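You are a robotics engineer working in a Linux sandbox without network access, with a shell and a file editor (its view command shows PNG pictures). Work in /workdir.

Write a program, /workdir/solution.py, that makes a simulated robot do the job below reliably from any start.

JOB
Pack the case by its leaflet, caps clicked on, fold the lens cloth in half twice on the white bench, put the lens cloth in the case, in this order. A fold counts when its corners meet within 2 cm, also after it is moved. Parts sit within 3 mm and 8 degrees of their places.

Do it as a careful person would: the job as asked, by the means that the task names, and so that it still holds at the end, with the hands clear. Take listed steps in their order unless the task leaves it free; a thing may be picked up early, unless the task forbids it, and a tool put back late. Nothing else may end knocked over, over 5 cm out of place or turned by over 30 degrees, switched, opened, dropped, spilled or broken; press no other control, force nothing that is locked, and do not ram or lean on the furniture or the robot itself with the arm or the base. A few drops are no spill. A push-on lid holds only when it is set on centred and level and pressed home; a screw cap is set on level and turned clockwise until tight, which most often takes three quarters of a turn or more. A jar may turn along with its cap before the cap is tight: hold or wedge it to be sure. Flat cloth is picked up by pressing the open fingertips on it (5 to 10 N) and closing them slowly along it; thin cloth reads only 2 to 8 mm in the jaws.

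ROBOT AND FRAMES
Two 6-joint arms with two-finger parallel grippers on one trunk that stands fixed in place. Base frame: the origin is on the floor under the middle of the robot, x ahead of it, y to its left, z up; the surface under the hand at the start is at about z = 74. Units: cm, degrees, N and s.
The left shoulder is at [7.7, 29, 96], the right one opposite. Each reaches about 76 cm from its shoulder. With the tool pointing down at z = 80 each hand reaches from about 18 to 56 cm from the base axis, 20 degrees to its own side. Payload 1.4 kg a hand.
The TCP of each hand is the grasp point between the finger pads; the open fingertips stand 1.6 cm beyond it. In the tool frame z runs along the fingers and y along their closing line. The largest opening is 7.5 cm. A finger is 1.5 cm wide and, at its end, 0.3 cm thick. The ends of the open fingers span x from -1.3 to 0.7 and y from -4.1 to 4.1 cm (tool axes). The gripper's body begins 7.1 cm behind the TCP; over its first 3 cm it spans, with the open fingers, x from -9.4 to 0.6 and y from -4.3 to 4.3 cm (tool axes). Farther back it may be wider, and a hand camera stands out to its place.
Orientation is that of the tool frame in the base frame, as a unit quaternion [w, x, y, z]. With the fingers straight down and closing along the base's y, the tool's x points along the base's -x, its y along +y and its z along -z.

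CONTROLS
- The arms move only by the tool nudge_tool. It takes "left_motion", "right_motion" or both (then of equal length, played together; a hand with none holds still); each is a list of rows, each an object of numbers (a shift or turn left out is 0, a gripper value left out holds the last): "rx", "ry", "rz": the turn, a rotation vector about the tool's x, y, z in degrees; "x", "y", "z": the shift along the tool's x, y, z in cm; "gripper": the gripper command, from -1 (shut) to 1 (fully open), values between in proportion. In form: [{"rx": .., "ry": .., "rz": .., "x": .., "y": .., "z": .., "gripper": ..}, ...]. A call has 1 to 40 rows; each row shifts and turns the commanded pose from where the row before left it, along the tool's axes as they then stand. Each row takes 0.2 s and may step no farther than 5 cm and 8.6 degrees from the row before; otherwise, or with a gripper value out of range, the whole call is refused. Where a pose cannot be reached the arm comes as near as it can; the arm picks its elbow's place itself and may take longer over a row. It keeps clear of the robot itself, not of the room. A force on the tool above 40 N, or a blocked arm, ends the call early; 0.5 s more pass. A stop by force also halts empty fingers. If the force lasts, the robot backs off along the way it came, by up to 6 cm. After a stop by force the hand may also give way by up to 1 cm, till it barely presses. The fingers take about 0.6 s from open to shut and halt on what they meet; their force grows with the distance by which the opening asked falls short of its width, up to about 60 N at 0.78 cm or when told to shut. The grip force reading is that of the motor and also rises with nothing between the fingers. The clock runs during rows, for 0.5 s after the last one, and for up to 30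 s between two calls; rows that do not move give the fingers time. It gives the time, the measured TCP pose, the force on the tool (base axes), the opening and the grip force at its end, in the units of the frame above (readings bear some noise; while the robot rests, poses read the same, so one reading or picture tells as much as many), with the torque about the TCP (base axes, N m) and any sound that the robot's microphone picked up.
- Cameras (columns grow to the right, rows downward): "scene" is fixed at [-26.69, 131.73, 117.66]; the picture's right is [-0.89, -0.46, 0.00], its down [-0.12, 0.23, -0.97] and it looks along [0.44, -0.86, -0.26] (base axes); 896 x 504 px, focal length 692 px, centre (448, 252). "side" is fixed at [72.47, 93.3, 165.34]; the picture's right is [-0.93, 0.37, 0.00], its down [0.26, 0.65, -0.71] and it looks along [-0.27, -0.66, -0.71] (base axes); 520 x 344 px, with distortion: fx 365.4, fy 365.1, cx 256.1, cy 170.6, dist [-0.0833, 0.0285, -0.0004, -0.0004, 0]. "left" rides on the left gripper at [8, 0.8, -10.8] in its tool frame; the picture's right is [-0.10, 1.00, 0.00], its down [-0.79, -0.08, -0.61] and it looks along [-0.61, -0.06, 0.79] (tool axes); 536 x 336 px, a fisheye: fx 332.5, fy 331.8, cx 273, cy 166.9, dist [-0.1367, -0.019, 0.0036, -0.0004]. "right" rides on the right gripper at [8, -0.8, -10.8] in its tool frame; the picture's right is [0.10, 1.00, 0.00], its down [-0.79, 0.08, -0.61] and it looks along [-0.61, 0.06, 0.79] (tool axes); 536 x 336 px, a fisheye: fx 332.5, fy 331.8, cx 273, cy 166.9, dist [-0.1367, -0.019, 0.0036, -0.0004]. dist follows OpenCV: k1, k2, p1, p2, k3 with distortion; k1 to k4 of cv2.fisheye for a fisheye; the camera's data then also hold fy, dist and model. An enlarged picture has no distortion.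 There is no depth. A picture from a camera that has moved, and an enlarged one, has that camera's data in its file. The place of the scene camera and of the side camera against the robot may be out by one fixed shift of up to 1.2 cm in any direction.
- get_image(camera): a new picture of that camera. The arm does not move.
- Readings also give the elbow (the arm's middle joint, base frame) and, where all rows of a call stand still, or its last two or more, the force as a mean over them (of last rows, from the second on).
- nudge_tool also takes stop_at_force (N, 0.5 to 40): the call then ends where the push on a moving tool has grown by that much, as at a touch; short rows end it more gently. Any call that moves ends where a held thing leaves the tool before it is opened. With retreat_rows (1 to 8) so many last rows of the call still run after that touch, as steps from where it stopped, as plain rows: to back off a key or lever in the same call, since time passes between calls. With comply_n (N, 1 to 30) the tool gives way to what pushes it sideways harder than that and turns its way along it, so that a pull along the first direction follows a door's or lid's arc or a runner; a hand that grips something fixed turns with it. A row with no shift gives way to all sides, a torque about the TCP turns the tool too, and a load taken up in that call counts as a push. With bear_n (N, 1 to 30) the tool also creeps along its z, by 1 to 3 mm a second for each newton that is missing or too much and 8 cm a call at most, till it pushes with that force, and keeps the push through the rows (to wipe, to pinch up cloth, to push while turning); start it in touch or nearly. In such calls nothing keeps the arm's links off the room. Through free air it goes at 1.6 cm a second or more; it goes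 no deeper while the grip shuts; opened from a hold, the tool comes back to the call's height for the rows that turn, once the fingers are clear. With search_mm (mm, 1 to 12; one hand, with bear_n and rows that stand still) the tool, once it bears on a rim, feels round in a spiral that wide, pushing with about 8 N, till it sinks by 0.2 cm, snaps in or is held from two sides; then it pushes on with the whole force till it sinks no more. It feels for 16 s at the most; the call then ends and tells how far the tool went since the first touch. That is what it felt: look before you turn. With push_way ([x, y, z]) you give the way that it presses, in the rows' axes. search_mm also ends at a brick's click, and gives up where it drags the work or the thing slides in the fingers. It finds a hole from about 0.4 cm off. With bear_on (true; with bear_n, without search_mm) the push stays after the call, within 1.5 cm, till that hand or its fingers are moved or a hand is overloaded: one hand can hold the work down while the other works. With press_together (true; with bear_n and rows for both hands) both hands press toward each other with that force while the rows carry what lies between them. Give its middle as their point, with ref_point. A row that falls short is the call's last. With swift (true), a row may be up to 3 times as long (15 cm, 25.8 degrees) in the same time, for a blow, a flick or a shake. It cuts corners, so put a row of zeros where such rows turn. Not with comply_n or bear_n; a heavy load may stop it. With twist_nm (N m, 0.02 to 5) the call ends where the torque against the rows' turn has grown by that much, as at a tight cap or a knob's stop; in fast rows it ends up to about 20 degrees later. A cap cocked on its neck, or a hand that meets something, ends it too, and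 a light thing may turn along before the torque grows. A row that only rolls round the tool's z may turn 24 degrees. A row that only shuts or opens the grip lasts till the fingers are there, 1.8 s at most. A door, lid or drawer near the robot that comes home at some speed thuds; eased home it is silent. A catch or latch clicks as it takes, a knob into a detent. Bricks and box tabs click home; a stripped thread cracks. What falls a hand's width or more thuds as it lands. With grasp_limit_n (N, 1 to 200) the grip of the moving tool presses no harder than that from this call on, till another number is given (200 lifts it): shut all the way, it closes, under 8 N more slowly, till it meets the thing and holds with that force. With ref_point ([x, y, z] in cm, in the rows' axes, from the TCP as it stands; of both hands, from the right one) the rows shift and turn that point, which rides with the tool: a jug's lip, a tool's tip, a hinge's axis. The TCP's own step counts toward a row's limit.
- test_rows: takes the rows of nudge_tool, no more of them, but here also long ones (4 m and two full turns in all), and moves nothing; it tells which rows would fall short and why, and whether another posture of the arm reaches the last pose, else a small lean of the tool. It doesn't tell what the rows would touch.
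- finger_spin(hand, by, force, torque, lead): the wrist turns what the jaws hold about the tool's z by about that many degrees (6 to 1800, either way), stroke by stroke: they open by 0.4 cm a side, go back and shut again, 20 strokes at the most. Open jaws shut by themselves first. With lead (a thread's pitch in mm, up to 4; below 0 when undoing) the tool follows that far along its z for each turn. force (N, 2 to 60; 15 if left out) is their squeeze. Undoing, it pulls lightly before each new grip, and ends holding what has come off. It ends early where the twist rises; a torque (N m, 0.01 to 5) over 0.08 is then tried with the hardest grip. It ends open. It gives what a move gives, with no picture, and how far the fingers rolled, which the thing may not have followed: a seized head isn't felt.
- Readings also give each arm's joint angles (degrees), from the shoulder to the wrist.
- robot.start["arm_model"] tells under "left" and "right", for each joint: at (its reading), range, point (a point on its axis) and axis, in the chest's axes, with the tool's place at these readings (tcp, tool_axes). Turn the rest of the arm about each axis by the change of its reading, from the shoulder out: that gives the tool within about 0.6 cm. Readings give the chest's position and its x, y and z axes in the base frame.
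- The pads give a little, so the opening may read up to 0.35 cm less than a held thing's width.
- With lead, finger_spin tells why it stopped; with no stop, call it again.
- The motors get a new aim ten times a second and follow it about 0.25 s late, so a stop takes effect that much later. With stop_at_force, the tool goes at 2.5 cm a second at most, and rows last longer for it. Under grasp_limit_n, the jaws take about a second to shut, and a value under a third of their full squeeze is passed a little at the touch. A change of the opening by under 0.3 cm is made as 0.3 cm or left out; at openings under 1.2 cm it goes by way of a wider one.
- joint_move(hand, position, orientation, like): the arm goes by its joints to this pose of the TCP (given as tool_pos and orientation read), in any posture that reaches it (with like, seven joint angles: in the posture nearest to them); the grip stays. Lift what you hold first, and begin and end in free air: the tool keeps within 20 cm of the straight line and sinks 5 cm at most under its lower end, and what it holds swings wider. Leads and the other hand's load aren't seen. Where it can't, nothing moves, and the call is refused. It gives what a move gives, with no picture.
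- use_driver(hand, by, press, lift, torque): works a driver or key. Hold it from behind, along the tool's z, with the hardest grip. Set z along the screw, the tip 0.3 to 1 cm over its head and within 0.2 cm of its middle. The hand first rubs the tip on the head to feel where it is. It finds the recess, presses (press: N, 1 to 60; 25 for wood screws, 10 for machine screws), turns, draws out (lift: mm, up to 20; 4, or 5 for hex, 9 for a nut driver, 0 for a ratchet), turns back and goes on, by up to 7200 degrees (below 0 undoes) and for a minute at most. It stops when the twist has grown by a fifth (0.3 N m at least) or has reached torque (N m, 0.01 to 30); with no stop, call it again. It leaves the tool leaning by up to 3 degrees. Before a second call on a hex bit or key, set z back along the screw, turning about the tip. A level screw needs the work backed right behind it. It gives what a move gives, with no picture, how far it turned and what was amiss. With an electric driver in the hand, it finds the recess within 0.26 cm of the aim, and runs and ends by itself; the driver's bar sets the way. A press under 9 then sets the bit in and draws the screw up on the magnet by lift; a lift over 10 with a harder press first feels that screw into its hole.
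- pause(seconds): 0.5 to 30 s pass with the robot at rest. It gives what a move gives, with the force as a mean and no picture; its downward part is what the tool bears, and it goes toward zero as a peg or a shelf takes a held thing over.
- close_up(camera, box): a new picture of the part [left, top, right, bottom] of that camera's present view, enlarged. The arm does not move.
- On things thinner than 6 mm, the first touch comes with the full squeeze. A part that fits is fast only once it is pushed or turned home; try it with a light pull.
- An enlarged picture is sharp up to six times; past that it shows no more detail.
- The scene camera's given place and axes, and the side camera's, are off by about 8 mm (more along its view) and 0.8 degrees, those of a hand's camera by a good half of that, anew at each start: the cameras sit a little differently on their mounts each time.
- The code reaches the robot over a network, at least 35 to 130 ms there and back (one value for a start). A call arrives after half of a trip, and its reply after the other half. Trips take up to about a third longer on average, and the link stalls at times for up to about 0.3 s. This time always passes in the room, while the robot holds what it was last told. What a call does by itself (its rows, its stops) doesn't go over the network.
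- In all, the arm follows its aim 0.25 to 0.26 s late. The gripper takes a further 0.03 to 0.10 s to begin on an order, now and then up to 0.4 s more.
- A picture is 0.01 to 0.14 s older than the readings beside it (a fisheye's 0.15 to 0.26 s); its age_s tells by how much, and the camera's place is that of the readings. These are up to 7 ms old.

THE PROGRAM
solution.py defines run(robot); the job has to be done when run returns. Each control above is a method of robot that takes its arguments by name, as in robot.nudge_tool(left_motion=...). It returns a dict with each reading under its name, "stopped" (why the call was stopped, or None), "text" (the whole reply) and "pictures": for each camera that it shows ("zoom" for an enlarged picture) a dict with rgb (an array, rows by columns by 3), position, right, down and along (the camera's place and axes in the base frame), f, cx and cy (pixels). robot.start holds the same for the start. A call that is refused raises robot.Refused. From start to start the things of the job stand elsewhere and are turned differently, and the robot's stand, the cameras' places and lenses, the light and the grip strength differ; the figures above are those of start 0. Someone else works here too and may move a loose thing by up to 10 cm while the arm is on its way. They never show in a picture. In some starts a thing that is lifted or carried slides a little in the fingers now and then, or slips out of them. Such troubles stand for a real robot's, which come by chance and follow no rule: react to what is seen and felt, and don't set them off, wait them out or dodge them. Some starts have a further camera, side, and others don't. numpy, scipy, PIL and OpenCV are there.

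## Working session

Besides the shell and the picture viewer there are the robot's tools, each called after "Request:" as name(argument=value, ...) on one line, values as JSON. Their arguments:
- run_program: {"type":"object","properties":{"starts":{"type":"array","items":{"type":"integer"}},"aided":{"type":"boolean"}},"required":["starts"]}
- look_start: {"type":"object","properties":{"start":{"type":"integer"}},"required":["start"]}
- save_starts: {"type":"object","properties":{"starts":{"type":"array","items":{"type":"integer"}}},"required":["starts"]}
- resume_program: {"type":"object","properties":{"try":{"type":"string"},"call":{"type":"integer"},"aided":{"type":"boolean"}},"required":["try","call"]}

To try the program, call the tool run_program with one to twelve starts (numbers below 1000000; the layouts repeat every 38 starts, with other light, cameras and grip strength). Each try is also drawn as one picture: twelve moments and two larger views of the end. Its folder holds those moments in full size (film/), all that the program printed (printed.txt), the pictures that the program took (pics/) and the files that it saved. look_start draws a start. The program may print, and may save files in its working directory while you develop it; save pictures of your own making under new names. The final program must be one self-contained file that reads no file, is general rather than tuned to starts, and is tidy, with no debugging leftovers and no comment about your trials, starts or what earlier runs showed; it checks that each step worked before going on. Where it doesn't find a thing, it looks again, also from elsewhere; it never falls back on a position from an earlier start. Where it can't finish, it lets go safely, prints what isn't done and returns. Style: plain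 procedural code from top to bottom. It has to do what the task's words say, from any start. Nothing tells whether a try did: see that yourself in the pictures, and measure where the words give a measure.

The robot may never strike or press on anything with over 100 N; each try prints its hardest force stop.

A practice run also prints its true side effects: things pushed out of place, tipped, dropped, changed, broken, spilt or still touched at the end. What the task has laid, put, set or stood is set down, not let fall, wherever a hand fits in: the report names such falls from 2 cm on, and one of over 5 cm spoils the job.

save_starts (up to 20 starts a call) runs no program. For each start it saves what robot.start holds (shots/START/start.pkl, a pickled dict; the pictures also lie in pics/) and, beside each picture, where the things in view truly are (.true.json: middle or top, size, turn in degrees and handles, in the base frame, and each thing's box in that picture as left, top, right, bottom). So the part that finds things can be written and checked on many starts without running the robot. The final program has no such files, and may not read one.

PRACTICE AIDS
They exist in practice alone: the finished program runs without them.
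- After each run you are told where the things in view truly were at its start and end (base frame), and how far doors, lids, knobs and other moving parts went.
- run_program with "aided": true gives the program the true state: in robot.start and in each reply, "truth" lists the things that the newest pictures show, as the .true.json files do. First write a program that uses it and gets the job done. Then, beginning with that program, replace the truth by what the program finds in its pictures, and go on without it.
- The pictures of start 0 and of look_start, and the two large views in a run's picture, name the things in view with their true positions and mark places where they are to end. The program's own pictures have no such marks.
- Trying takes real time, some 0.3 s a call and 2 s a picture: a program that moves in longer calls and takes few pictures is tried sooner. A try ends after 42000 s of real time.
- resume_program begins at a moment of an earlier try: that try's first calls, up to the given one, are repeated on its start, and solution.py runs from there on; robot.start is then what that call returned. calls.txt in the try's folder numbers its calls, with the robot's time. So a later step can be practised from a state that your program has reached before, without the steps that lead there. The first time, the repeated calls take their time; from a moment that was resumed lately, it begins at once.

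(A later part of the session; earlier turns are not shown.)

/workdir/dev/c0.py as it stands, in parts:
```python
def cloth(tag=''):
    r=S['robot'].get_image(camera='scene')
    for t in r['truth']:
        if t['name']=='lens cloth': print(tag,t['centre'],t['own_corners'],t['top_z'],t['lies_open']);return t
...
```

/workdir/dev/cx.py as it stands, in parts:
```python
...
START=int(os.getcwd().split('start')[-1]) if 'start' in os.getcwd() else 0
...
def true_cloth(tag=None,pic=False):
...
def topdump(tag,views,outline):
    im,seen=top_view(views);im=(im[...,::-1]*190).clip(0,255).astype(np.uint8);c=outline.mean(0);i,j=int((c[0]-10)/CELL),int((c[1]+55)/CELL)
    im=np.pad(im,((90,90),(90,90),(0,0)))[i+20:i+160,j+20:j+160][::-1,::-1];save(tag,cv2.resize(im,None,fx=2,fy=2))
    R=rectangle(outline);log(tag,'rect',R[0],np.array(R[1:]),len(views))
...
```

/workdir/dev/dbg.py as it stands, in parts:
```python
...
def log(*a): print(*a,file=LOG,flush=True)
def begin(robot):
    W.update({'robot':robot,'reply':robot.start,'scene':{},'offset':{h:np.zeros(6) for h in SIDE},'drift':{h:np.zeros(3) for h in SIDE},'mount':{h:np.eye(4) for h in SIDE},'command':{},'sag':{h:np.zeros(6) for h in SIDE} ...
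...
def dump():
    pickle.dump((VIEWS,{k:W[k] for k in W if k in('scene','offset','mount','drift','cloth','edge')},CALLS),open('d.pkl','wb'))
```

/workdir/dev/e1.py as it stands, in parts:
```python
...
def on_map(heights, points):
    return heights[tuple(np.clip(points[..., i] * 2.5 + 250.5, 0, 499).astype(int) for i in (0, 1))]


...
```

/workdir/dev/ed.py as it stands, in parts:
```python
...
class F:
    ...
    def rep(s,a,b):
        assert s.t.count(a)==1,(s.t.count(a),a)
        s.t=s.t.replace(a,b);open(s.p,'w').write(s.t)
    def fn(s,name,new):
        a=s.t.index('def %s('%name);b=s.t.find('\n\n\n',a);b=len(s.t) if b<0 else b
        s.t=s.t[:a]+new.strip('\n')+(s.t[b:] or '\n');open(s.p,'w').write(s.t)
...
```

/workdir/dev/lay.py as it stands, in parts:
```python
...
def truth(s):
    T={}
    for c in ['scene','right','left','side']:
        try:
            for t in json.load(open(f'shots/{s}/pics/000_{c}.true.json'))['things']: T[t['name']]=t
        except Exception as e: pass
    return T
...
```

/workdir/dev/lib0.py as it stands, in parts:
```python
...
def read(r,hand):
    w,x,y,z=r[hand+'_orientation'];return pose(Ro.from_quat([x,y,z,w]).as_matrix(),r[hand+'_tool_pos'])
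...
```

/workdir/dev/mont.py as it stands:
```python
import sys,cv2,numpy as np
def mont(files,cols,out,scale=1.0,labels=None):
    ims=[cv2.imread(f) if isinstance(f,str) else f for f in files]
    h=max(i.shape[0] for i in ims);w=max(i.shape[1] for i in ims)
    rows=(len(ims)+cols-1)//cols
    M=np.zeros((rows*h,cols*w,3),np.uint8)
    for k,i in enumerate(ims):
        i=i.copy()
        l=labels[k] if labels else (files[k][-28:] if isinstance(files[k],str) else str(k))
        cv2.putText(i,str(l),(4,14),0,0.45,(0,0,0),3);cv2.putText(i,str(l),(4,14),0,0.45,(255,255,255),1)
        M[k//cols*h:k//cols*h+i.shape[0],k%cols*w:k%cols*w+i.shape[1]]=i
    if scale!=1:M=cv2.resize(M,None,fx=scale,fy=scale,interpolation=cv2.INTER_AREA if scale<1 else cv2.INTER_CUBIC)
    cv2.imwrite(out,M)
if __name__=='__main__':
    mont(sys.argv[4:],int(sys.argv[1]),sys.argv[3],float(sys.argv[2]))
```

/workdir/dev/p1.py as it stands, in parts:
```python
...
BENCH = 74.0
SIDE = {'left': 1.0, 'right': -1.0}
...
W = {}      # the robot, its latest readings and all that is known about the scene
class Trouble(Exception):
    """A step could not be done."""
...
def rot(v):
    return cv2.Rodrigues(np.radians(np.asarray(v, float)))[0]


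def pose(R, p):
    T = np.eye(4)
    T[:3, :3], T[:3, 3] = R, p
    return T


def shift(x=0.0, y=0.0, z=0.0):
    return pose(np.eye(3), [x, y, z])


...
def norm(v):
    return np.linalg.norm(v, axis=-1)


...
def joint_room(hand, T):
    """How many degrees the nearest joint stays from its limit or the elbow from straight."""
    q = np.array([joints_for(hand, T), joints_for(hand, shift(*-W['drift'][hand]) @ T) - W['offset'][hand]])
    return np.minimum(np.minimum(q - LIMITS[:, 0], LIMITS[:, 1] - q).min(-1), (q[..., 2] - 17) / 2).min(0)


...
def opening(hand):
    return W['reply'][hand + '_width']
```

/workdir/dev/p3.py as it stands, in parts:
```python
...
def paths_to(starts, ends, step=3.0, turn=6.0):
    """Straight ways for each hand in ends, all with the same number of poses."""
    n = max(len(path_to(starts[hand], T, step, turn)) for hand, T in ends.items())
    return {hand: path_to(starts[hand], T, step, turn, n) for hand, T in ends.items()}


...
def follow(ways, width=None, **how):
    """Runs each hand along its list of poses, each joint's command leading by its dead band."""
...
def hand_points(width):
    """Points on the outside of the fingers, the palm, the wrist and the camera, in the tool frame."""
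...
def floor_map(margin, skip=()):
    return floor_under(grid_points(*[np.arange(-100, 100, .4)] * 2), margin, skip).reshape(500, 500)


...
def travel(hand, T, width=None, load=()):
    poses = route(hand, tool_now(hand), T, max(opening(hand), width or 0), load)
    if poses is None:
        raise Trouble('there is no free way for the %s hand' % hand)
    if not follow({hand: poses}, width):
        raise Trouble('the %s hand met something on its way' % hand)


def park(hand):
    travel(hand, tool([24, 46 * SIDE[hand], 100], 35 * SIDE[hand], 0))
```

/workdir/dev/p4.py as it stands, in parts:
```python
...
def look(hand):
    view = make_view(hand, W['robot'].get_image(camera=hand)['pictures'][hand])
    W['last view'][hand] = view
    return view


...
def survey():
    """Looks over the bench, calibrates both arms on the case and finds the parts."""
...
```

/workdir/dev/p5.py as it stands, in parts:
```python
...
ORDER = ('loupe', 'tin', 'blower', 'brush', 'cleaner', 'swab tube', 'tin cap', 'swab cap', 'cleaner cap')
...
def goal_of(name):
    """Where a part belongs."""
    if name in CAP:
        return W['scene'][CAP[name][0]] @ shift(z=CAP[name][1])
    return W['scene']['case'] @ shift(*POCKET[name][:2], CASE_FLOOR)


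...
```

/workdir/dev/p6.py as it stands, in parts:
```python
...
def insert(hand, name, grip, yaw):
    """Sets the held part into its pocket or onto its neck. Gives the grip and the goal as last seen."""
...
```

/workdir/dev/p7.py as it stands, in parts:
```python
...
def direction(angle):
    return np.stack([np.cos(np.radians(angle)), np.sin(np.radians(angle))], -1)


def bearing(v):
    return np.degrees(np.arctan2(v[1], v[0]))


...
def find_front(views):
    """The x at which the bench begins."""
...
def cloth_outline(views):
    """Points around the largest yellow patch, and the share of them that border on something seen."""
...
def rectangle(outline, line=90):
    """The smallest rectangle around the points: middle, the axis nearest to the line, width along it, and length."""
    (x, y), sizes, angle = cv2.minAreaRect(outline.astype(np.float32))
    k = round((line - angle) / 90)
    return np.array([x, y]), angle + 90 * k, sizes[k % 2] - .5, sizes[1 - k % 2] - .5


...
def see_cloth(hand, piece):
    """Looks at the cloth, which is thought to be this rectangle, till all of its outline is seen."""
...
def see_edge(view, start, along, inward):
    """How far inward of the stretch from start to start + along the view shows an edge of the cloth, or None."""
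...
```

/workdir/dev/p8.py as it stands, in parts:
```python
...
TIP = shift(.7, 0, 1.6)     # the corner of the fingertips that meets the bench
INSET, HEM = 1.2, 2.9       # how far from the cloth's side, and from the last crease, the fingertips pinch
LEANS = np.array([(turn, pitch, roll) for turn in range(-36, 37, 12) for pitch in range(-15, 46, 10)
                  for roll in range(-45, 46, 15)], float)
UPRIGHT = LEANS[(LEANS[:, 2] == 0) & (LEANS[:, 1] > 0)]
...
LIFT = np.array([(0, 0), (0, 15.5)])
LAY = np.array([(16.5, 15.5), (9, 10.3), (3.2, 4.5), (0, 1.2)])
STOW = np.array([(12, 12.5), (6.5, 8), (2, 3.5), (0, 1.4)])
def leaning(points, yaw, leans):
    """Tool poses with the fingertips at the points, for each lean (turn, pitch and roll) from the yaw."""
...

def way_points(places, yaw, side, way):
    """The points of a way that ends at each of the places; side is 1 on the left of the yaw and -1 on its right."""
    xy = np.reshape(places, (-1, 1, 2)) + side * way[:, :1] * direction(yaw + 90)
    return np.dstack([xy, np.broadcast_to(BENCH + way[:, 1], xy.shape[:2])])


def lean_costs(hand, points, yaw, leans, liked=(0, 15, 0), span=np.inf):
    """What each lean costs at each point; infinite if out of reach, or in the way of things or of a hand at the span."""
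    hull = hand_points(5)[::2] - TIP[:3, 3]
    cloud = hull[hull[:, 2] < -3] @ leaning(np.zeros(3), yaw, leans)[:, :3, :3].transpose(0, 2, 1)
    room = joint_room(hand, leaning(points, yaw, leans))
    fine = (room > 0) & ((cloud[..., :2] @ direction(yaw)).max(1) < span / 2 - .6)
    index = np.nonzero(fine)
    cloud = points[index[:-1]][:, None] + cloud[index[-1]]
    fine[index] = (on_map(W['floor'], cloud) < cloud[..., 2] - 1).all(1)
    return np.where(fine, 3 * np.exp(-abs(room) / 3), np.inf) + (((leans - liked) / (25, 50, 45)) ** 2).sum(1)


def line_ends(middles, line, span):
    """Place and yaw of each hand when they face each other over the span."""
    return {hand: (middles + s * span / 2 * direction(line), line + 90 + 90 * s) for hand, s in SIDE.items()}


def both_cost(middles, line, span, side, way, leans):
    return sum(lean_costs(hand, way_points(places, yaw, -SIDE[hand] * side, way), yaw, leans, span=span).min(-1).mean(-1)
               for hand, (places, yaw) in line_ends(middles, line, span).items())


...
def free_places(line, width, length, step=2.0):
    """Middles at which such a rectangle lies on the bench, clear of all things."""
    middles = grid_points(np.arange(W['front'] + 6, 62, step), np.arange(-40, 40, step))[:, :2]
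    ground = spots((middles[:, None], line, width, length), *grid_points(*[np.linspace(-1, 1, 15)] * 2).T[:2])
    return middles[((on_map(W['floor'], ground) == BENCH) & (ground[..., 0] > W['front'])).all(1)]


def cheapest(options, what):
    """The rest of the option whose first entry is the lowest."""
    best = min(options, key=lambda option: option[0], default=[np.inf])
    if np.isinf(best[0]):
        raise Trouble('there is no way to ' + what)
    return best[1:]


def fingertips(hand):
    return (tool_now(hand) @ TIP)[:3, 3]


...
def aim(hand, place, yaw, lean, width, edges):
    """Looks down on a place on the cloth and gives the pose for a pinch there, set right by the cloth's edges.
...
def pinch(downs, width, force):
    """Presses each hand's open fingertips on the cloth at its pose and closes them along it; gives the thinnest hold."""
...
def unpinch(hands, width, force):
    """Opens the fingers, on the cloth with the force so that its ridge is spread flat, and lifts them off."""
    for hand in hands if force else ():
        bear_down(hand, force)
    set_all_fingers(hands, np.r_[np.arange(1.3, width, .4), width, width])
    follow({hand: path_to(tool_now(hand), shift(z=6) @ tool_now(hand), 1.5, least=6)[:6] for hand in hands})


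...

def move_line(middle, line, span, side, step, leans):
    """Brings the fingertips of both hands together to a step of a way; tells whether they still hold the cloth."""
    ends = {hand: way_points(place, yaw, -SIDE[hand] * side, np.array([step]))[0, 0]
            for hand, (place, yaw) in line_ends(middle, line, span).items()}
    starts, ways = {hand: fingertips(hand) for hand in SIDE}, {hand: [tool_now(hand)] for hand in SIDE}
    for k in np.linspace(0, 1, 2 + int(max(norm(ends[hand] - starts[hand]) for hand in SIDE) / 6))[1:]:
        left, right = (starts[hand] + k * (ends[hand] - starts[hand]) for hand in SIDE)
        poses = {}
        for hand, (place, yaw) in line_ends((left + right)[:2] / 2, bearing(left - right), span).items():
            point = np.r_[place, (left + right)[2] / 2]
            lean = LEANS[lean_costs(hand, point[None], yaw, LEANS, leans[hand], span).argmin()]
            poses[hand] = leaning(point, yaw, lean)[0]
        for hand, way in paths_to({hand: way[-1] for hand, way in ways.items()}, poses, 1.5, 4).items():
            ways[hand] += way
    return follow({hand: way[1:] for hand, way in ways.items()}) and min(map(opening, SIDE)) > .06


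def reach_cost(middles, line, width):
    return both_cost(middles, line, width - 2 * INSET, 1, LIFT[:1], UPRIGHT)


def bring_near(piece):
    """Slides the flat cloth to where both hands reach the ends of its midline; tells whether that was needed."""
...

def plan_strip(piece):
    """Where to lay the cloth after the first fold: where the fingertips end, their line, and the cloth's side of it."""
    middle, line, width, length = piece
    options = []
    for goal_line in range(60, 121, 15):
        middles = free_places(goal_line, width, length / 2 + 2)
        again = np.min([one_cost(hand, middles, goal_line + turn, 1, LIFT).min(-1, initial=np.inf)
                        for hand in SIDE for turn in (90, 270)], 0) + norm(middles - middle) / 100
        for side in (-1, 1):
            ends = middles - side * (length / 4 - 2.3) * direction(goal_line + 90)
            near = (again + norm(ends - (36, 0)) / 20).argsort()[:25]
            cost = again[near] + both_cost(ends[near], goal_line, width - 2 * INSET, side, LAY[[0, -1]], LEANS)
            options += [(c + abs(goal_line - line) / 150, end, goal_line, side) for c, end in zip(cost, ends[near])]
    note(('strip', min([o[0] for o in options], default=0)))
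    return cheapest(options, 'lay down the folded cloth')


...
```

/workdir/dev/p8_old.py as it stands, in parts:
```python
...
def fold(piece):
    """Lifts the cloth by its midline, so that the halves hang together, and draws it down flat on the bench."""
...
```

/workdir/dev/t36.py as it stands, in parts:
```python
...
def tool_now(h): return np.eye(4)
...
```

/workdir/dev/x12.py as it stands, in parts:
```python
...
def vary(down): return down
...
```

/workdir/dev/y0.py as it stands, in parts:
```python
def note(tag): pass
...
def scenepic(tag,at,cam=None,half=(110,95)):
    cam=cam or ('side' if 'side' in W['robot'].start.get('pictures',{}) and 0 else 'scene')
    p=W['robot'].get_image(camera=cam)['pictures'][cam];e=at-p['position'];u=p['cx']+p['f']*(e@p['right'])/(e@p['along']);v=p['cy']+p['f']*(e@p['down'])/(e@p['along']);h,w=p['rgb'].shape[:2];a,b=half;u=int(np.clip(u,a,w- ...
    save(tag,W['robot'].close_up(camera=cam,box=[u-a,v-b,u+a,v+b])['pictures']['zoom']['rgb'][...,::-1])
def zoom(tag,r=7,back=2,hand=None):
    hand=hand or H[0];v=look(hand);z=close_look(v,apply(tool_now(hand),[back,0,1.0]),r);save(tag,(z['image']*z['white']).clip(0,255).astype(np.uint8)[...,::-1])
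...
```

View /workdir/v/a.png

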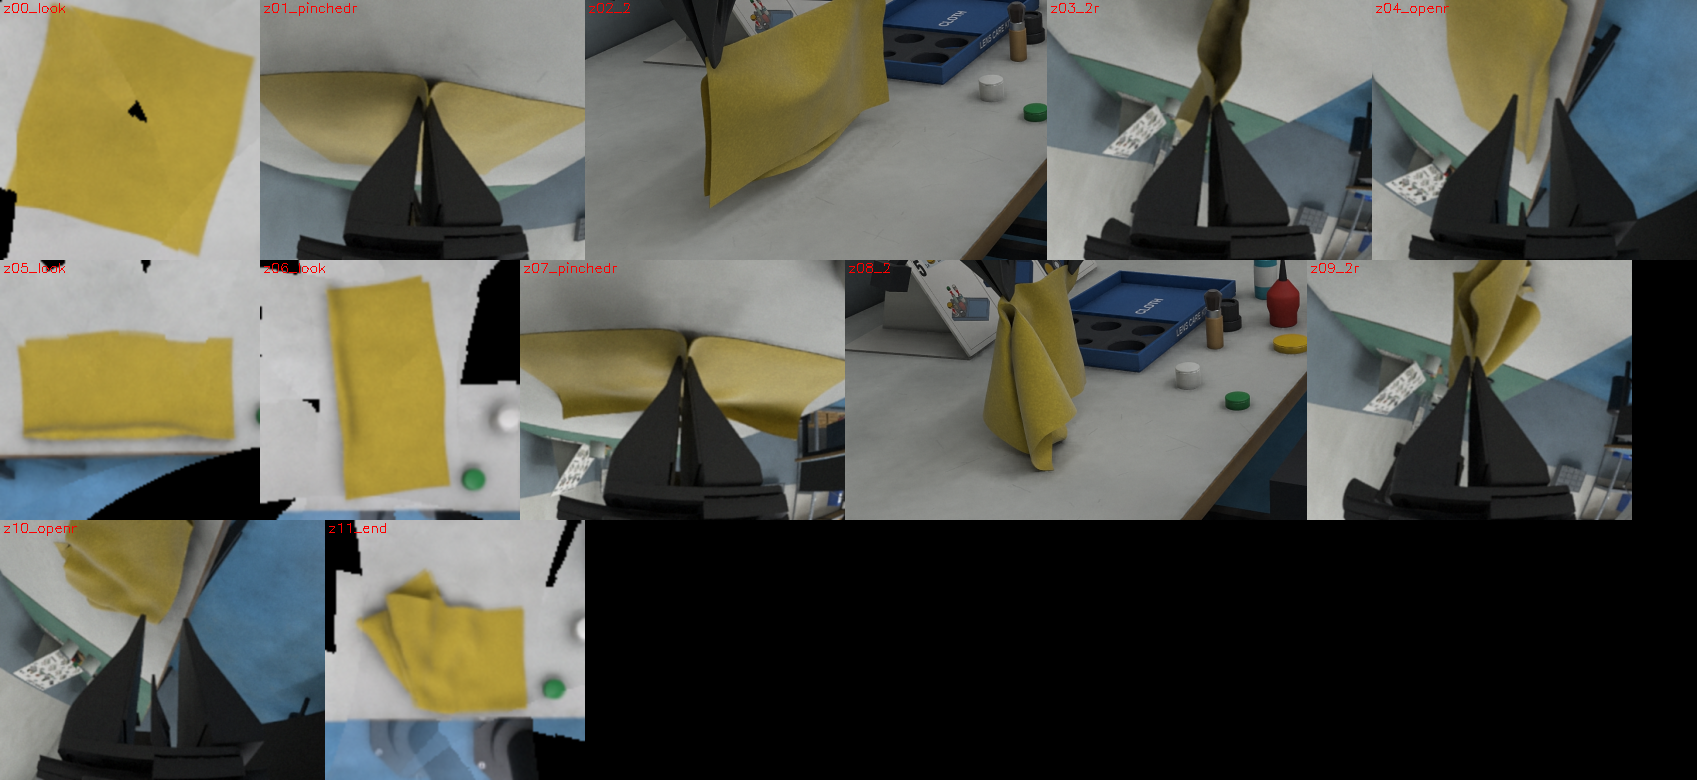

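```bash
cd /workdir/dev; cp p8.py p8_v2.py; cat ed.py; cat mock.py; python3 - <<'E'
from ed import F
f=F('p8.py')
f.rep("LAY = np.array([(16.5, 15.5), (9, 10.3), (3.2, 4.5), (0, 1.2)])","LAY = np.array([(19, 14.5), (14.5, 11.2), (9, 8.5), (4.5, 5.2), (0, 1.2)])")
f.fn('way_points','''def way_points(places, line, side, way):
    """The points of a way that ends at each of the places; side is 1 on the left of the line and -1 on its right."""
    xy = np.reshape(places, (-1, 1, 2)) + side * way[:, :1] * direction(line + 90)
    return np.dstack([xy, np.broadcast_to(BENCH + way[:, 1], xy.shape[:2])])
''')
f.fn('lean_costs','''def lean_costs(hand, points, yaw, leans, liked=(0, 15, 0), fence=(0, np.inf)):
    """What each lean costs at each point; infinite if out of reach, in the way of things, or beyond the fence.

    The fence keeps the hands apart. It is given by its bearing and its distance from the fingertips.
    """
    hull = hand_points(5)[::2] - TIP[:3, 3]
    cloud = hull[hull[:, 2] < -3] @ leaning(np.zeros(3), yaw, leans)[:, :3, :3].transpose(0, 2, 1)
    room = joint_room(hand, leaning(points, yaw, leans))
    fine = (room > 0) & ((cloud[..., :2] @ direction(fence[0])).max(1) < fence[1])
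    index = np.nonzero(fine)
    cloud = points[index[:-1]][:, None] + cloud[index[-1]]
    fine[index] = (on_map(W['floor'], cloud) < cloud[..., 2] - 1).all(1)
    return np.where(fine, 3 * np.exp(-abs(room) / 3), np.inf) + (((leans - liked) / (25, 50, 45)) ** 2).sum(1)
''')
f.fn('line_ends','''def line_ends(middles, line, span):
    """Place, yaw and fence of each hand on a line: far apart both face along it, close together they face each other."""
    left, right = (middles + s * span / 2 * direction(line) for s in (1, -1))
    if span > 20:
        return {'right': (right, line, (line, 7.5)), 'left': (left, line, (line + 180, span - 9))}
    return {'right': (right, line, (line, span / 2 - .6)), 'left': (left, line + 180, (line + 180, span / 2 - .6))}
''')
f.fn('both_cost','''def both_cost(middles, line, span, side, way, leans):
    return sum(lean_costs(hand, way_points(places, line, side, way), yaw, leans, fence=fence).min(-1).mean(-1)
               for hand, (places, yaw, fence) in line_ends(middles, line, span).items())
''')
f.fn('move_line','''def move_line(middle, line, span, side, step, leans):
    """Brings the fingertips of both hands together to a step of a way; tells whether they still hold the cloth."""
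    left, right = fingertips('left'), fingertips('right')
    start, end = (left + right) / 2, way_points(middle, line, side, np.array([step]))[0, 0]
    start_line, ways = bearing(left - right), {hand: [tool_now(hand)] for hand in SIDE}
    for k in np.linspace(0, 1, 2 + int(max(norm(end - start) / 6, abs(line - start_line) / 15)))[1:]:
        point, poses = start + k * (end - start), {}
        for hand, (place, yaw, fence) in line_ends(point[:2], start_line + k * (line - start_line), span).items():
            lean = LEANS[lean_costs(hand, np.r_[place, point[2]][None], yaw, LEANS, leans[hand], fence).argmin()]
            poses[hand] = leaning(np.r_[place, point[2]], yaw, lean)[0]
        for hand, way in paths_to({hand: way[-1] for hand, way in ways.items()}, poses, 1.5, 4).items():
            ways[hand] += way
    return follow({hand: way[1:] for hand, way in ways.items()}) and min(map(opening, SIDE)) > .06
''')
f.fn('plan_strip','''def plan_strip(piece, side):
    """Where to lay the cloth after the first fold, so that both hands reach it for the second: fingertips and line."""
    middle, line, width, length = piece
    options = []
    for goal_line in range(-30, 46, 15):
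        middles = free_places(goal_line, width + 1, length / 2 + 2)
        again = both_cost(middles, goal_line + 90, length / 2 - 2 * INSET, 1, LIFT, UPRIGHT) + norm(middles - middle) / 100
        near = again.argsort()[:25]
        ends = middles[near] - side * (length / 4 - 2.3) * direction(goal_line + 90)
        cost = again[near] + both_cost(ends, goal_line, width - 2 * INSET, side, LAY[[0, 2, -1]], LEANS)
        options += [(c + abs(goal_line - line) / 150, end, goal_line) for c, end in zip(cost, ends)]
    note(('strip', min([o[0] for o in options], default=0)))
    return cheapest(options, 'lay down the folded cloth')
''')
open('p8.py','w').write(f.s) if hasattr(f,'s') else None
E
grep -n "def plan_strip" -A3 p8.py; cat lay.py | head -30
```

```text
import sys
class F:
    def __init__(s,p): s.p='/workdir/dev/'+p;s.t=open(s.p).read()
    def rep(s,a,b):
        assert s.t.count(a)==1,(s.t.count(a),a)
        s.t=s.t.replace(a,b);open(s.p,'w').write(s.t)
    def fn(s,name,new):
        a=s.t.index('def %s('%name);b=s.t.find('\n\n\n',a);b=len(s.t) if b<0 else b
        s.t=s.t[:a]+new.strip('\n')+(s.t[b:] or '\n');open(s.p,'w').write(s.t)
    def add(s,new): s.t=s.t.rstrip('\n')+'\n\n\n'+new.strip('\n')+'\n\n\n';open(s.p,'w').write(s.t)
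"""kinematic stand-in for the robot, to catch crashes offline: python3 mock.py layout [file]"""
import sys,os,pickle,time,numpy as np,cv2
os.chdir('/workdir');sys.path.insert(0,'dev')
from lay import truth
M={};exec(open('dev/p1.py').read()+open('dev/p2.py').read(),M);globals().update({k:v for k,v in M.items() if k[0]!='_'})
NAMES={'polish tin':'tin','eye loupe':'loupe','lens brush':'brush','dust blower':'blower','swab tube':'swab tube','lens cleaner':'cleaner','cleaner cap':'cleaner cap','swab cap':'swab cap','polish cap':'tin cap','blue case':'case'}
class Robot:
    class Refused(Exception): pass
    def __init__(s,lay):
        s.T=truth(lay);s.scene={NAMES[n]:shift(t['centre'][0],t['centre'][1],74) for n,t in s.T.items() if n in NAMES}
        s.cmd={h:tool([30.6,12.9*SIDE[h],95.9]) for h in SIDE};s.q={h:joints_for(h,s.cmd[h]) for h in SIDE};s.w={h:7.5 for h in SIDE};s.t=0;s.held={};s.n=0
        s.start=s.reply();s.start['truth']=list(s.T.values())
    def reply(s,text=''):
        r={'stopped':None,'text':text,'time_s':s.t}
        for h in SIDE:
            T=forward(h,s.q[h]);r.update({h+'_tool_pos':T[:3,3],h+'_orientation':np.roll(Rotation.from_matrix(T[:3,:3]).as_quat(),1),h+'_width':s.w[h],h+'_joint angles':np.insert(s.q[h],2,0),h+'_wrist_force':np.zeros(3),h+'_gripper_force':0,h+'_moment':np.zeros(3)})
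        return r
    def floor(s,n,P):
        c=apply(inv(s.scene['case']),P[:3,3])
        if n+' cap' not in SHAPE and n not in POCKET:
            b={'tin cap':'tin','swab cap':'swab tube','cleaner cap':'cleaner'}[n]
            if norm(s.scene[b][:2,3]-P[:2,3])<1: return s.scene[b][2,3]+{'tin':2.4,'swab tube':5.9,'cleaner':6.0}[b]
        if (abs(c[:2])<CASE_HALF).all(): return 74+(CASE_FLOOR if n in POCKET and norm(c[:2]-POCKET[n][:2])<.3 else FOAM_TOP)
        return 74
    def step(s,h,g=None):
        q=joints_for(h,s.cmd[h])
        if not np.isfinite(q).all(): print('MOCK unreachable',h,s.cmd[h][:3,3]);return
        d=np.array([.15,.9,.3,.45,.45,.4]);q=q-[0,-.15,0,0,0,0];s.q[h]=np.clip(np.clip(s.q[h],q-d,q+d),*LIMITS.T);T=forward(h,s.q[h])
        if h in s.held:
            n,G=s.held[h];P=T@G;f=s.floor(n,P)
            if P[2,3]<f:
                T=shift(0,0,f-P[2,3])@T;s.q[h]=joints_for(h,T)
            s.scene[n]=T@G
        z=apply(T,[.7,0,1.6])[2]
        if z<74.1: T=shift(0,0,74.1-z)@T;s.q[h]=joints_for(h,T)
        if g is not None:
            w=(g+1)*3.75;s.w[h]=max(w,.2*(z<74.5))
            for n in SHAPE:
                p=apply(inv(s.scene[n]),apply(T,[0,0,.8]));R=SHAPE[n][:,1].max()
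                if norm(p[:2])<1.2 and -.3<p[2]<SHAPE[n][:,0].max()+.3 and (h not in s.held or s.held[h][0]==n):
                    if w<2*R:
                        s.w[h]=2*R-.1
                        if h not in s.held: G=inv(T)@s.scene[n];G[1,3]=0;s.held[h]=(n,G)
                    elif h in s.held: del s.held[h];P=s.scene[n];s.scene[n]=shift(P[0,3],P[1,3],s.floor(n,P))
    def nudge_tool(s,left_motion=None,right_motion=None,**k):
        s.n+=1
        for h,rows in (('left',left_motion),('right',right_motion)):
            assert rows is None or 0<len(rows)<=40
            for r in rows or []:
                v=np.array([r.get(a,0) for a in ('x','y','z','rx','ry','rz')]);assert norm(v[:3])<=5 and norm(v[3:])<=8.6,v
                s.cmd[h]=s.cmd[h]@twist(v);s.step(h,r.get('gripper'));s.t+=.2
        s.t+=.6;return s.reply('heard: snap' if any('cap' in n and s.scene[n][2,3]<s.floor(n,s.scene[n])+.02 and s.scene[n][2,3]>76 for n,_ in s.held.values()) else '')
    def pause(s,seconds): s.t+=seconds;return s.reply()
    def joint_move(s,hand,position,orientation):
        s.cmd[hand]=pose(Rotation.from_quat(np.roll(orientation,-1)).as_matrix(),position);s.step(hand);s.t+=1;return s.reply()
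    def cam(s,h):
        z=unit(np.array([-.61,-.06*SIDE[h],.79]));x=unit(np.cross([-.79,-.08*SIDE[h],-.61],z));T=forward(h,s.q[h])
        return {'tool':T,'camera':T@pose(np.array([x,np.cross(z,x),z]).T,[8,.8*SIDE[h],-10.8]),'opening':s.w[h],'f':np.array([332.5,332.5]),'centre':np.array([273,167.]),'dist':np.array([-.1367,-.019,.0036,-.0004]),'image':np.zeros((336,536,3))}
    def draw(s,v):
        v['hulls']=[ConvexHull([[x,k*(v['opening']/2+y),z] for z,xs,ys in ((1.55,(.65,-.8),(0,.3)),(-7.1,(.7,-9.4),(0,2.2))) for x in xs for y in ys]).equations for k in (1,-1)]
        h,w=v['image'].shape[:2];U=np.mgrid[:h,:w][::-1].reshape(2,-1).T.astype(float);i,c=expect(v,U,s.scene)
        d=rays(v,U);o=v['camera'][:3,3];P=o+d*((74-o[2])/d[:,2:]);C=np.array(s.T['lens cloth']['corners'])[:,:2]
        ins=np.array([np.cross(C[j]-C[j-1],P[:,:2]-C[j-1]) for j in range(4)]);c[(i==-1)&((ins>0).all(0)|(ins<0).all(0))]=COLOUR['cloth']
        c[(i==-1)&(P[:,0]<s.scene['case'][0,3]-31)]=(.3,.6,.8);c[i==-2]=.22
        T=v['camera'];p={'rgb':cv2.GaussianBlur((c.reshape(h,w,3)*170+np.random.randn(h,w,3)*3).clip(0,255),(0,0),.7).astype(np.uint8),'position':T[:3,3],'right':T[:3,0],'down':T[:3,1],'along':T[:3,2],'f':v['f'][0],'cx':v['centre'][0],'cy':v['centre'][1]}
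        if v['dist'] is not None: p.update(model='fisheye',dist=v['dist'],fy=v['f'][1])
        return p
    def get_image(s,camera): return {'pictures':{camera:s.draw(s.cam(camera))} if camera in SIDE else {camera:s.draw(s.cam('left'))},'truth':[s.T['lens cloth']]}
    def close_up(s,camera,box):
        if camera not in SIDE: return {'pictures':{'zoom':s.draw(s.cam('left'))}}
        v=s.cam(camera);assert 0<=box[0]<box[2]<=536 and 0<=box[1]<box[3]<=336,box
        z=rays(v,np.array([(box[0]+box[2])/2,(box[1]+box[3])/2]));x=unit(np.cross(v['camera'][:3,1],z));v['camera'][:3,:3]=np.array([x,np.cross(z,x),z]).T
        v.update(dist=None,f=np.full(2,332.*300/(box[2]-box[0])),centre=np.full(2,150.),image=np.zeros((300,300,3)));return {'pictures':{'zoom':s.draw(v)}}
if __name__=='__main__':
    import warnings;warnings.simplefilter('ignore',DeprecationWarning)
    src=open('solution.py').read();os.makedirs('/tmp/mock',exist_ok=True)
    for lay in sys.argv[1:]:
        os.chdir('/workdir');R=Robot(int(lay));os.chdir('/tmp/mock');G={};exec(compile(src,'/workdir/solution.py','exec'),G);t0=time.time();G['run'](R)
        print('MOCK',lay,'done',R.n,'calls',round(R.t),'s sim',round(time.time()-t0),'s real')
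201:def plan_strip(piece, side):
202-    """Where to lay the cloth after the first fold, so that both hands reach it for the second: fingertips and line."""
203-    middle, line, width, length = piece
204-    options = []
import json,glob,pickle,cv2,numpy as np
from mont import mont
def truth(s):
    T={}
    for c in ['scene','right','left','side']:
        try:
            for t in json.load(open(f'shots/{s}/pics/000_{c}.true.json'))['things']: T[t['name']]=t
        except Exception as e: pass
    return T
COL={'polish tin':(180,180,255),'eye loupe':(0,0,0),'lens brush':(30,80,140),'dust blower':(0,0,220),'swab tube':(140,220,140),'lens cleaner':(200,180,0),'cleaner cap':(150,150,150),'swab cap':(0,150,0),'polish cap':(0,200,240)}
if __name__=='__main__':
    ims=[]
    for s in range(38):
        T=truth(s)
        im=np.full((240,390,3),255,np.uint8)
        P=lambda x,y:(int(195-y*3),int(260-x*3))
        for n,t in T.items():
            if n in COL: cv2.circle(im,P(*t['centre'][:2]),int(t['size'][0]*1.5),COL[n],-1)
        c=T['blue case']['centre'];cv2.rectangle(im,P(c[0]-9.7,c[1]-16.1),P(c[0]+9.7,c[1]+16.1),(200,0,0),1)
        cv2.polylines(im,[np.array([P(*p[:2]) for p in T['lens cloth']['corners']])],True,(0,180,220),1)
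        c=T['white bench']['top'];cv2.rectangle(im,P(c[0]-34,c[1]-59.5),P(c[0]+34,c[1]+59.5),(100,100,100),1)
        if 'leaflet' in T:
            c=T['leaflet']['centre'];cv2.rectangle(im,P(c[0]-9.6,c[1]-21),P(c[0]+9.6,c[1]+21),(100,0,100),1)
        for y in (29,-29): cv2.circle(im,P(7.7,y),4,(0,0,0),-1)
        cv2.rectangle(im,(0,0),(389,239),(0,0,0),1)
        ims.append(im)
        print(s,T['blue case']['centre'],T['blue case']['yaw'],T['white bench']['top'],T['white bench']['yaw'],T.get('leaflet',{}).get('centre'),T.get('leaflet',{}).get('yaw'),len(T),[n for n in COL if n not in T])
    mont(ims,5,'v/lay.png')
```

```bash
cd /workdir/dev; python3 - <<'E'
from ed import F
f=F('p8.py')
f.fn('aim','''def aim(hand, place, yaw, lean, width, edges):
    """Looks down on a place on the cloth and gives the pose for a pinch there, set right by the cloth's edges.

    Each edge is given by its bearing and its distance from the place.
    """
    down = leaning(np.r_[place, BENCH], yaw, lean)[0]
    travel(hand, shift(z=7) @ down, width)
    view, rows, offsets = look(hand), list(.01 * np.eye(2)), [0, 0]
    for angle, distance in edges:
        out, along = direction(angle), direction(angle + 90)
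        offset = see_edge(view, place + distance * out - 3 * along, 6 * along, -out)
        note((hand, angle, offset))
        if offset is not None:
            rows.append(-out)
            offsets.append(offset)
    return shift(*np.linalg.lstsq(rows, offsets, rcond=None)[0]) @ down
''')
f.fn('fold_once','''def fold(piece, goal, goal_line, side):
    """Lifts the cloth by both ends of its midline, so that the halves hang together, and draws it down flat."""
    middle, line, width, length = piece
    leans, downs = {}, {}
    park('left')
    for hand, (place, yaw, fence) in line_ends(middle, line, width - 2 * INSET).items():
        leans[hand] = UPRIGHT[lean_costs(hand, np.array([[*place, BENCH]]), yaw, UPRIGHT, fence=fence).argmin()]
        edges = (fence[0] + 180, INSET), (line + 90, length / 2), (line - 90, length / 2)
        downs[hand] = aim(hand, place, yaw, leans[hand], 4.2, edges)
    downs = vary(downs)
    note(('fold', goal, goal_line, side, *leans.values()))
    if pinch(downs, 4.2, 8) < .08:
        raise Trouble('the hands did not get the cloth')
    note('pinched')
    left, right = fingertips('left')[:2], fingertips('right')[:2]
    moves = [((left + right) / 2, bearing(left - right), LIFT[1])] + [(goal, goal_line, step) for step in LAY]
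    for middle, line, step in moves:
        if not move_line(middle, line, norm(left - right) - .3, side, step, leans):
            raise Trouble('the cloth slipped from the fingers')
        note('step%d' % step[0])
    unpinch(SIDE, 3.5, 0)
    note('rel')
    park('right')
    W['active'] = 'left'
    return goal + side * (length / 4 - 2.3) * direction(goal_line + 90), goal_line + 90, length / 2, width
''')
E
cat > t50.py <<'E'
import sys,os;os.chdir('/workdir');sys.path.insert(0,'dev')
from lay import truth
exec(''.join(open(f'dev/p{i}.py').read() for i in range(1,9)))
np.set_printoptions(precision=1,suppress=True,linewidth=200)
NOTES=[]
def note(t): NOTES.append(t)
def setup(lay):
    T=truth(lay);c=T['blue case']['centre']
    W.update(offset={h:np.zeros(6) for h in SIDE},drift={h:np.zeros(3) for h in SIDE},scene={'case':pose(rot([0,0,0]),[c[0],c[1],74])},front=c[0]-28.3)
    for n in ORDER: W['scene'][n]=goal_of(n)
    W['floor']=floor_map(1.5);C=np.array(T['lens cloth']['corners'])[:,:2]
    m,l,w,L=rectangle(C);return c,(m,l,w+.5,L+.5)
if __name__=='__main__':
  for lay in range(38):
    c,P=setup(lay);middle,line,width,length=P
    now,options=reach_cost(middle,line,width)[0],[]
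    for goal_line in range(70,111,10):
        middles=free_places(goal_line,width-1,length-1,1.5);cost=reach_cost(middles,goal_line,width)+norm(middles-middle)/40+abs(goal_line-line)/100
        options+=[(k,k,m,goal_line) for k,m in zip(cost,middles)]
    k,m,gl=cheapest(options,'x');out=[]
    for side in (1,-1):
        try: r=plan_strip(P,side)
        except Trouble: r=None
        out.append((round(NOTES[-1][1],1),r))
    print(lay,c[:2],middle,round(line),'now',round(now,1),'best',round(k,1),m,gl,'strip',*out)
E
time python3 t50.py | sed 's/np.float64//g;s/array//g'
```

```text
0 [58.0, -14.5] [57.8 26.8] 98 now inf best 0.5 [47.7 18.5] 90 strip ((1.4), (([45.7,  7.1]), 0)) ((1.4), (([45.7, 18.9]), 0))
1 [58.0, -9.5] [51.2 36. ] 118 now inf best 0.7 [44.7 23. ] 90 strip ((1.9), (([45.7, 13.1]), 0)) ((1.6), (([45.7, 22.9]), 0))
2 [48.0, -14.5] [42.2 28.3] 109 now 1.4 best 0.3 [37.7 26. ] 100 strip ((1.7), (([40.2, 15.7]), 30)) ((1.8), (([45. , 20.8]), -15))
3 [53.0, -14.5] [46.8 30.3] 99 now 2.4 best 0.3 [41.2 23. ] 100 strip ((1.8), (([44.7, 11.1]), 0)) ((1.6), (([46. , 20.8]), -15))
4 [53.0, -19.5] [47.2 25.9] 88 now 0.2 best 0.2 [44.2 23. ] 90 strip ((1.4), (([44. , 13.2]), 15)) ((1.3), (([46.7, 22.9]), 0))
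5 [53.0, -14.5] [47.5 28.1] 92 now 2.3 best 0.2 [42.7 24.5] 90 strip ((1.7), (([44.7, 11.1]), 0)) ((1.5), (([46. , 20.7]), -15))
6 [63.0, -14.5] [54.5 25.6] 94 now 2.5 best 0.4 [49.7 17. ] 90 strip ((1.7), (([50.7,  7.1]), 0)) ((1.7), (([50.7, 18.9]), 0))
7 [58.0, -29.5] [50.9 12.8] 80 now 0.0 best 0.1 [50.7 12.5] 80 strip ((1.1), (([49. ,  3.3]), 15)) ((1.1), (([45.7, 16.9]), 0))
8 [58.0, -9.5] [54.5 33.5] 100 now inf best 0.5 [44.7 23. ] 90 strip ((1.7), (([45.7, 13.1]), 0)) ((1.4), (([45.7, 22.9]), 0))
9 [58.0, -19.5] [46.2 22.7] 96 now 0.4 best 0.2 [44.7 21.5] 90 strip ((1.3), (([45.7,  3.1]), 0)) ((1.3), (([45.7, 20.9]), 0))
10 [63.0, -9.5] [60.8 31.7] 93 now inf best 0.6 [51.2 24.5] 80 strip ((2.2), (([50.7, 13.1]), 0)) ((2.0), (([50.7, 22.9]), 0))
11 [53.0, -24.5] [50.8 20.7] 79 now 0.1 best 0.1 [50.2 20. ] 80 strip ((1.0), (([45.2,  5.7]), 30)) ((1.2), (([46.7, 18.9]), 0))
12 [58.0, -14.5] [52.2 25.6] 100 now inf best 0.3 [46.2 21.5] 90 strip ((1.4), (([45.7,  7.1]), 0)) ((1.3), (([45.7, 18.9]), 0))
13 [58.0, -9.5] [52.4 34.6] 89 now inf best 0.4 [44.7 23. ] 90 strip ((1.7), (([45.7, 13.1]), 0)) ((1.4), (([45.7, 22.9]), 0))
14 [63.0, -14.5] [57.5 29.1] 83 now inf best 0.4 [51.2 24.5] 80 strip ((1.6), (([50.7,  7.1]), 0)) ((1.6), (([50.7, 18.9]), 0))
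15 [58.0, -19.5] [57.6 22.1] 97 now inf best 0.4 [49.2 17. ] 90 strip ((1.4), (([45.7,  3.1]), 0)) ((1.3), (([45.7, 16.9]), 0))
16 [53.0, -24.5] [44.1 19.5] 95 now 0.0 best 0.1 [44.2 20. ] 90 strip ((1.1), (([45.1,  5.8]), 30)) ((1.3), (([46.7, 18.9]), 0))
17 [48.0, -14.5] [46.3 22.9] 94 now 2.1 best 0.2 [42.2 23. ] 90 strip ((1.7), (([40.2, 15.7]), 30)) ((1.6), (([45. , 20.8]), -15))
18 [58.0, -19.5] [55.  23.7] 95 now inf best 0.3 [47.7 18.5] 90 strip ((1.3), (([45.7,  3.1]), 0)) ((1.3), (([45.7, 20.9]), 0))
19 [48.0, -19.5] [42.5 20.9] 96 now 0.3 best 0.1 [42.2 21.5] 90 strip ((1.2), (([42.1, 11.8]), 30)) ((1.5), (([45. , 18.7]), -15))
20 [53.0, -19.5] [51.  20.3] 91 now 1.7 best 0.2 [47.2 18.5] 90 strip ((1.4), (([44. , 13.3]), 15)) ((1.3), (([46.7, 22.9]), 0))
21 [48.0, -19.5] [46.  22.5] 100 now 1.2 best 0.2 [40.7 21.5] 100 strip ((1.3), (([42.1, 11.8]), 30)) ((1.6), (([45. , 18.7]), -15))
22 [53.0, -24.5] [44.9 16.7] 104 now 0.1 best 0.1 [44.2 17. ] 100 strip ((1.1), (([45.2,  5.7]), 30)) ((1.3), (([46.7, 18.9]), 0))
23 [58.0, -14.5] [50.7 27.9] 74 now 0.2 best 0.2 [47.7 24.5] 70 strip ((1.2), (([45.7,  7.1]), 0)) ((1.2), (([45.7, 18.9]), 0))
24 [53.0, -9.5] [45.1 34.1] 95 now 2.4 best 0.3 [39.7 27.5] 90 strip ((2.0), (([44.7, 15.1]), 0)) ((1.7), (([44.7, 24.9]), 0))
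25 [63.0, -14.5] [55.7 27.1] 105 now inf best 0.5 [49.7 17. ] 90 strip ((1.7), (([50.7,  7.1]), 0)) ((1.7), (([50.7, 18.9]), 0))
26 [48.0, -29.5] [44.8 15.2] 100 now 0.1 best 0.1 [45.2 15.5] 100 strip ((1.0), (([42.1,  1.8]), 30)) ((1.2), (([45.7, 18.9]), 0))
27 [53.0, -9.5] [47.9 34.8] 90 now 2.5 best 0.3 [39.7 27.5] 90 strip ((2.0), (([44.7, 15.1]), 0)) ((1.6), (([44.7, 24.9]), 0))
28 [48.0, -24.5] [36.9 15.1] 99 now 0.1 best 0.1 [36.2 15.5] 100 strip ((1.0), (([42.2,  7.7]), 30)) ((1.3), (([34.2,  9.5]), 45))
29 [48.0, -9.5] [44.  26.3] 83 now 0.1 best 0.1 [43.7 26. ] 80 strip ((4.0), (([42.4, 15.3]), -15)) ((1.8), (([45. , 24.7]), -15))
30 [53.0, -24.5] [46.1 16. ] 109 now 2.2 best 0.2 [45.7 17. ] 100 strip ((1.2), (([45.2,  5.7]), 30)) ((1.3), (([46.7, 18.9]), 0))
31 [63.0, -29.5] [60.6 10.9] 93 now inf best 0.3 [54.2  8. ] 90 strip ((1.4), (([50.7,  1.1]), 0)) ((1.6), (([50.7, 18.9]), 0))
32 [63.0, -14.5] [58. 31.] 87 now inf best 0.5 [51.2 24.5] 80 strip ((1.7), (([50.7,  7.1]), 0)) ((1.7), (([50.7, 18.9]), 0))
33 [58.0, -24.5] [47.8 18.6] 105 now 2.0 best 0.2 [46.2 17. ] 100 strip ((1.3), (([45.7,  1.1]), 0)) ((1.3), (([45.7, 18.9]), 0))
34 [58.0, -19.5] [54.9 22. ] 86 now 2.3 best 0.2 [50.7 18.5] 80 strip ((1.3), (([45.7,  3.1]), 0)) ((1.2), (([45.7, 20.9]), 0))
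35 [53.0, -19.5] [53.1 22. ] 99 now inf best 0.3 [47.2 20. ] 90 strip ((1.5), (([44. , 13.2]), 15)) ((1.4), (([46.7, 22.9]), 0))
36 [53.0, -19.5] [46.8 21.7] 95 now 0.4 best 0.1 [45.7 21.5] 90 strip ((1.4), (([44. , 13.2]), 15)) ((1.3), (([46.7, 22.9]), 0))
37 [48.0, -24.5] [40.6 20.9] 76 now 0.0 best 0.1 [40.7 21.5] 80 strip ((0.9), (([42.2,  7.7]), 30)) ((1.2), (([34.2,  9.5]), 45))
real	0m55.008s
user	0m55.031s
sys	0m2.908s
```

```bash
cd /workdir/dev; cat > x16.py <<'E'
FR={};H=['left'];V={}
def uv(tag,pic=False):
    r=true_cloth();c=r[:,:2]-r[:,:2].mean(0);d=norm(r[:,None]-r[None])
    if pic: scenepic(tag,r.mean(0)+[0,0,5 if r[:,2].mean()>75 else 2],half=(90,80))
    log(f'{tag:8s} u',(c@FR['u']).round(1),'v',(c@FR['v']).round(1),'z',(r[:,2]-74).round(1),'max',d.max().round(1),'w',opening('left'),opening('right'));return r
def note(tag):
    if type(tag)==tuple:
        if tag[0] in('fold',): log(*tag)
    elif 'u' in FR and tag in('pinched','step0','step19','rel'):
        uv(tag,tag=='step19')
        if tag=='pinched': zoom('E',7,0,'left');zoom('O',7,0,'right')
def vary(downs):
    if 'u' not in FR: return downs
    v=FR['v'];d={'left':shift(*(-v*(V['e']-INSET)+V['de']*FR['u']))@downs['left'],'right':shift(*(v*(V['o']-INSET)+V['do']*FR['u']))@downs['right']}
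    c=true_cloth()[:,:2].mean(0)
    for h in d: p=(d[h]@TIP)[:2,3]-c;log('   aim',h,'u',round(p@FR['u'],1),'v',round(p@v,1))
    return d
def packet(P,tag):
    o,views=see_cloth('left',P);Q=rectangle(o,P[1]);topdump(tag,views,o)
    return P if os.getcwd().startswith('/tmp/mock') else Q
def run(robot):
    begin(robot);h='left'
    try:
        V.update(zip(('e','o','de','do','side'),VAR[START]));log('VAR',V)
        views=survey();o,whole=cloth_outline(views);W['front']=find_front(views)
        if os.getcwd().startswith('/tmp/mock'):
            for n in ORDER: W['scene'][n]=goal_of(n)
        W['floor']=floor_map(1.5);P=rectangle(o)
        for attempt in range(4):
            o,views=see_cloth('left',P);P=rectangle(o)
            if attempt==3 or not bring_near(P): break
        P=fold(P,*plan_strip(P,1),1);Q=packet(P,'strip');dump();log('call',len(CALLS))
        middle,line,width,length=Q;sd=V['side']
        FR.update(u=sd*direction(line+90),v=direction(line));uv('strip')
        P=fold(Q,middle-sd*6*direction(line+90),line,sd);packet(P,'packet');true_cloth('end')
    except Exception: log(traceback.format_exc());print('FAILED',traceback.format_exc()[-100:])
    dump()
VAR={0:(1.2,1.2,0,0,1),4:(1.2,1.2,0,0,1),11:(1.8,1.2,0,0,1),23:(2.4,1.2,0,0,1),14:(1.8,1.2,0,0,-1),8:(1.2,2.0,0,0,-1),5:(2.4,2.0,0,0,-1)}
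E
./mk.sh p1.py p2.py p3.py p4.py p5.py p6.py p7.py p8.py dbg.py cx.py rx.py y0.py x16.py; timeout 550 python3 mock.py 23; grep -v -e '   fit' -e settle /tmp/mock/log.txt | tail -20 | cut -c1-200
```

```text
MOCK 23 done 71 calls 228 s sim 42 s real
VAR {'e': 1.2, 'o': 1.2, 'de': 0, 'do': 0, 'side': 1}
fold [45.21  7.48] 15 1 [ 0. 35.  0.] [ 0. 15.  0.]
strip rect [49.79 24.61] [74.48 20.79 27.74] 4
call 73
strip    u [  5.   19.2  -5.  -19.3] v [ 19.5  -4.7 -19.5   4.7] z [0.1 0.1 0.1 0.1] max 40.3 w 7.5 3.5
   aim left u 10.6 v -7.9
   aim right u 8.3 v -19.4
fold [49.8  13.55] 105 1 [-12.  35.   0.] [ 0. 35.  0.]
pinched  u [  5.   19.2  -5.  -19.3] v [ 19.5  -4.7 -19.5   4.7] z [0.1 0.1 0.1 0.1] max 40.3 w 0.2 0.2
step0    u [  5.   19.2  -5.  -19.3] v [ 19.5  -4.7 -19.5   4.7] z [0.1 0.1 0.1 0.1] max 40.3 w 0.2 0.2
step19   u [  5.   19.2  -5.  -19.3] v [ 19.5  -4.7 -19.5   4.7] z [0.1 0.1 0.1 0.1] max 40.3 w 0.2 0.2
step0    u [  5.   19.2  -5.  -19.3] v [ 19.5  -4.7 -19.5   4.7] z [0.1 0.1 0.1 0.1] max 40.3 w 0.2 0.2
rel      u [  5.   19.2  -5.  -19.3] v [ 19.5  -4.7 -19.5   4.7] z [0.1 0.1 0.1 0.1] max 40.3 w 3.5 3.5
packet rect [48.79 23.05] [73.61 17.01 26.46] 4
end [[40.8, 45.5, 74.1], [33.4, 18.4, 74.1], [60.6, 10.4, 74.1], [68.1, 37.5, 74.1]] open 1.0 top 74.2 gaps [28.4 28.1 28.4 28.1]
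```

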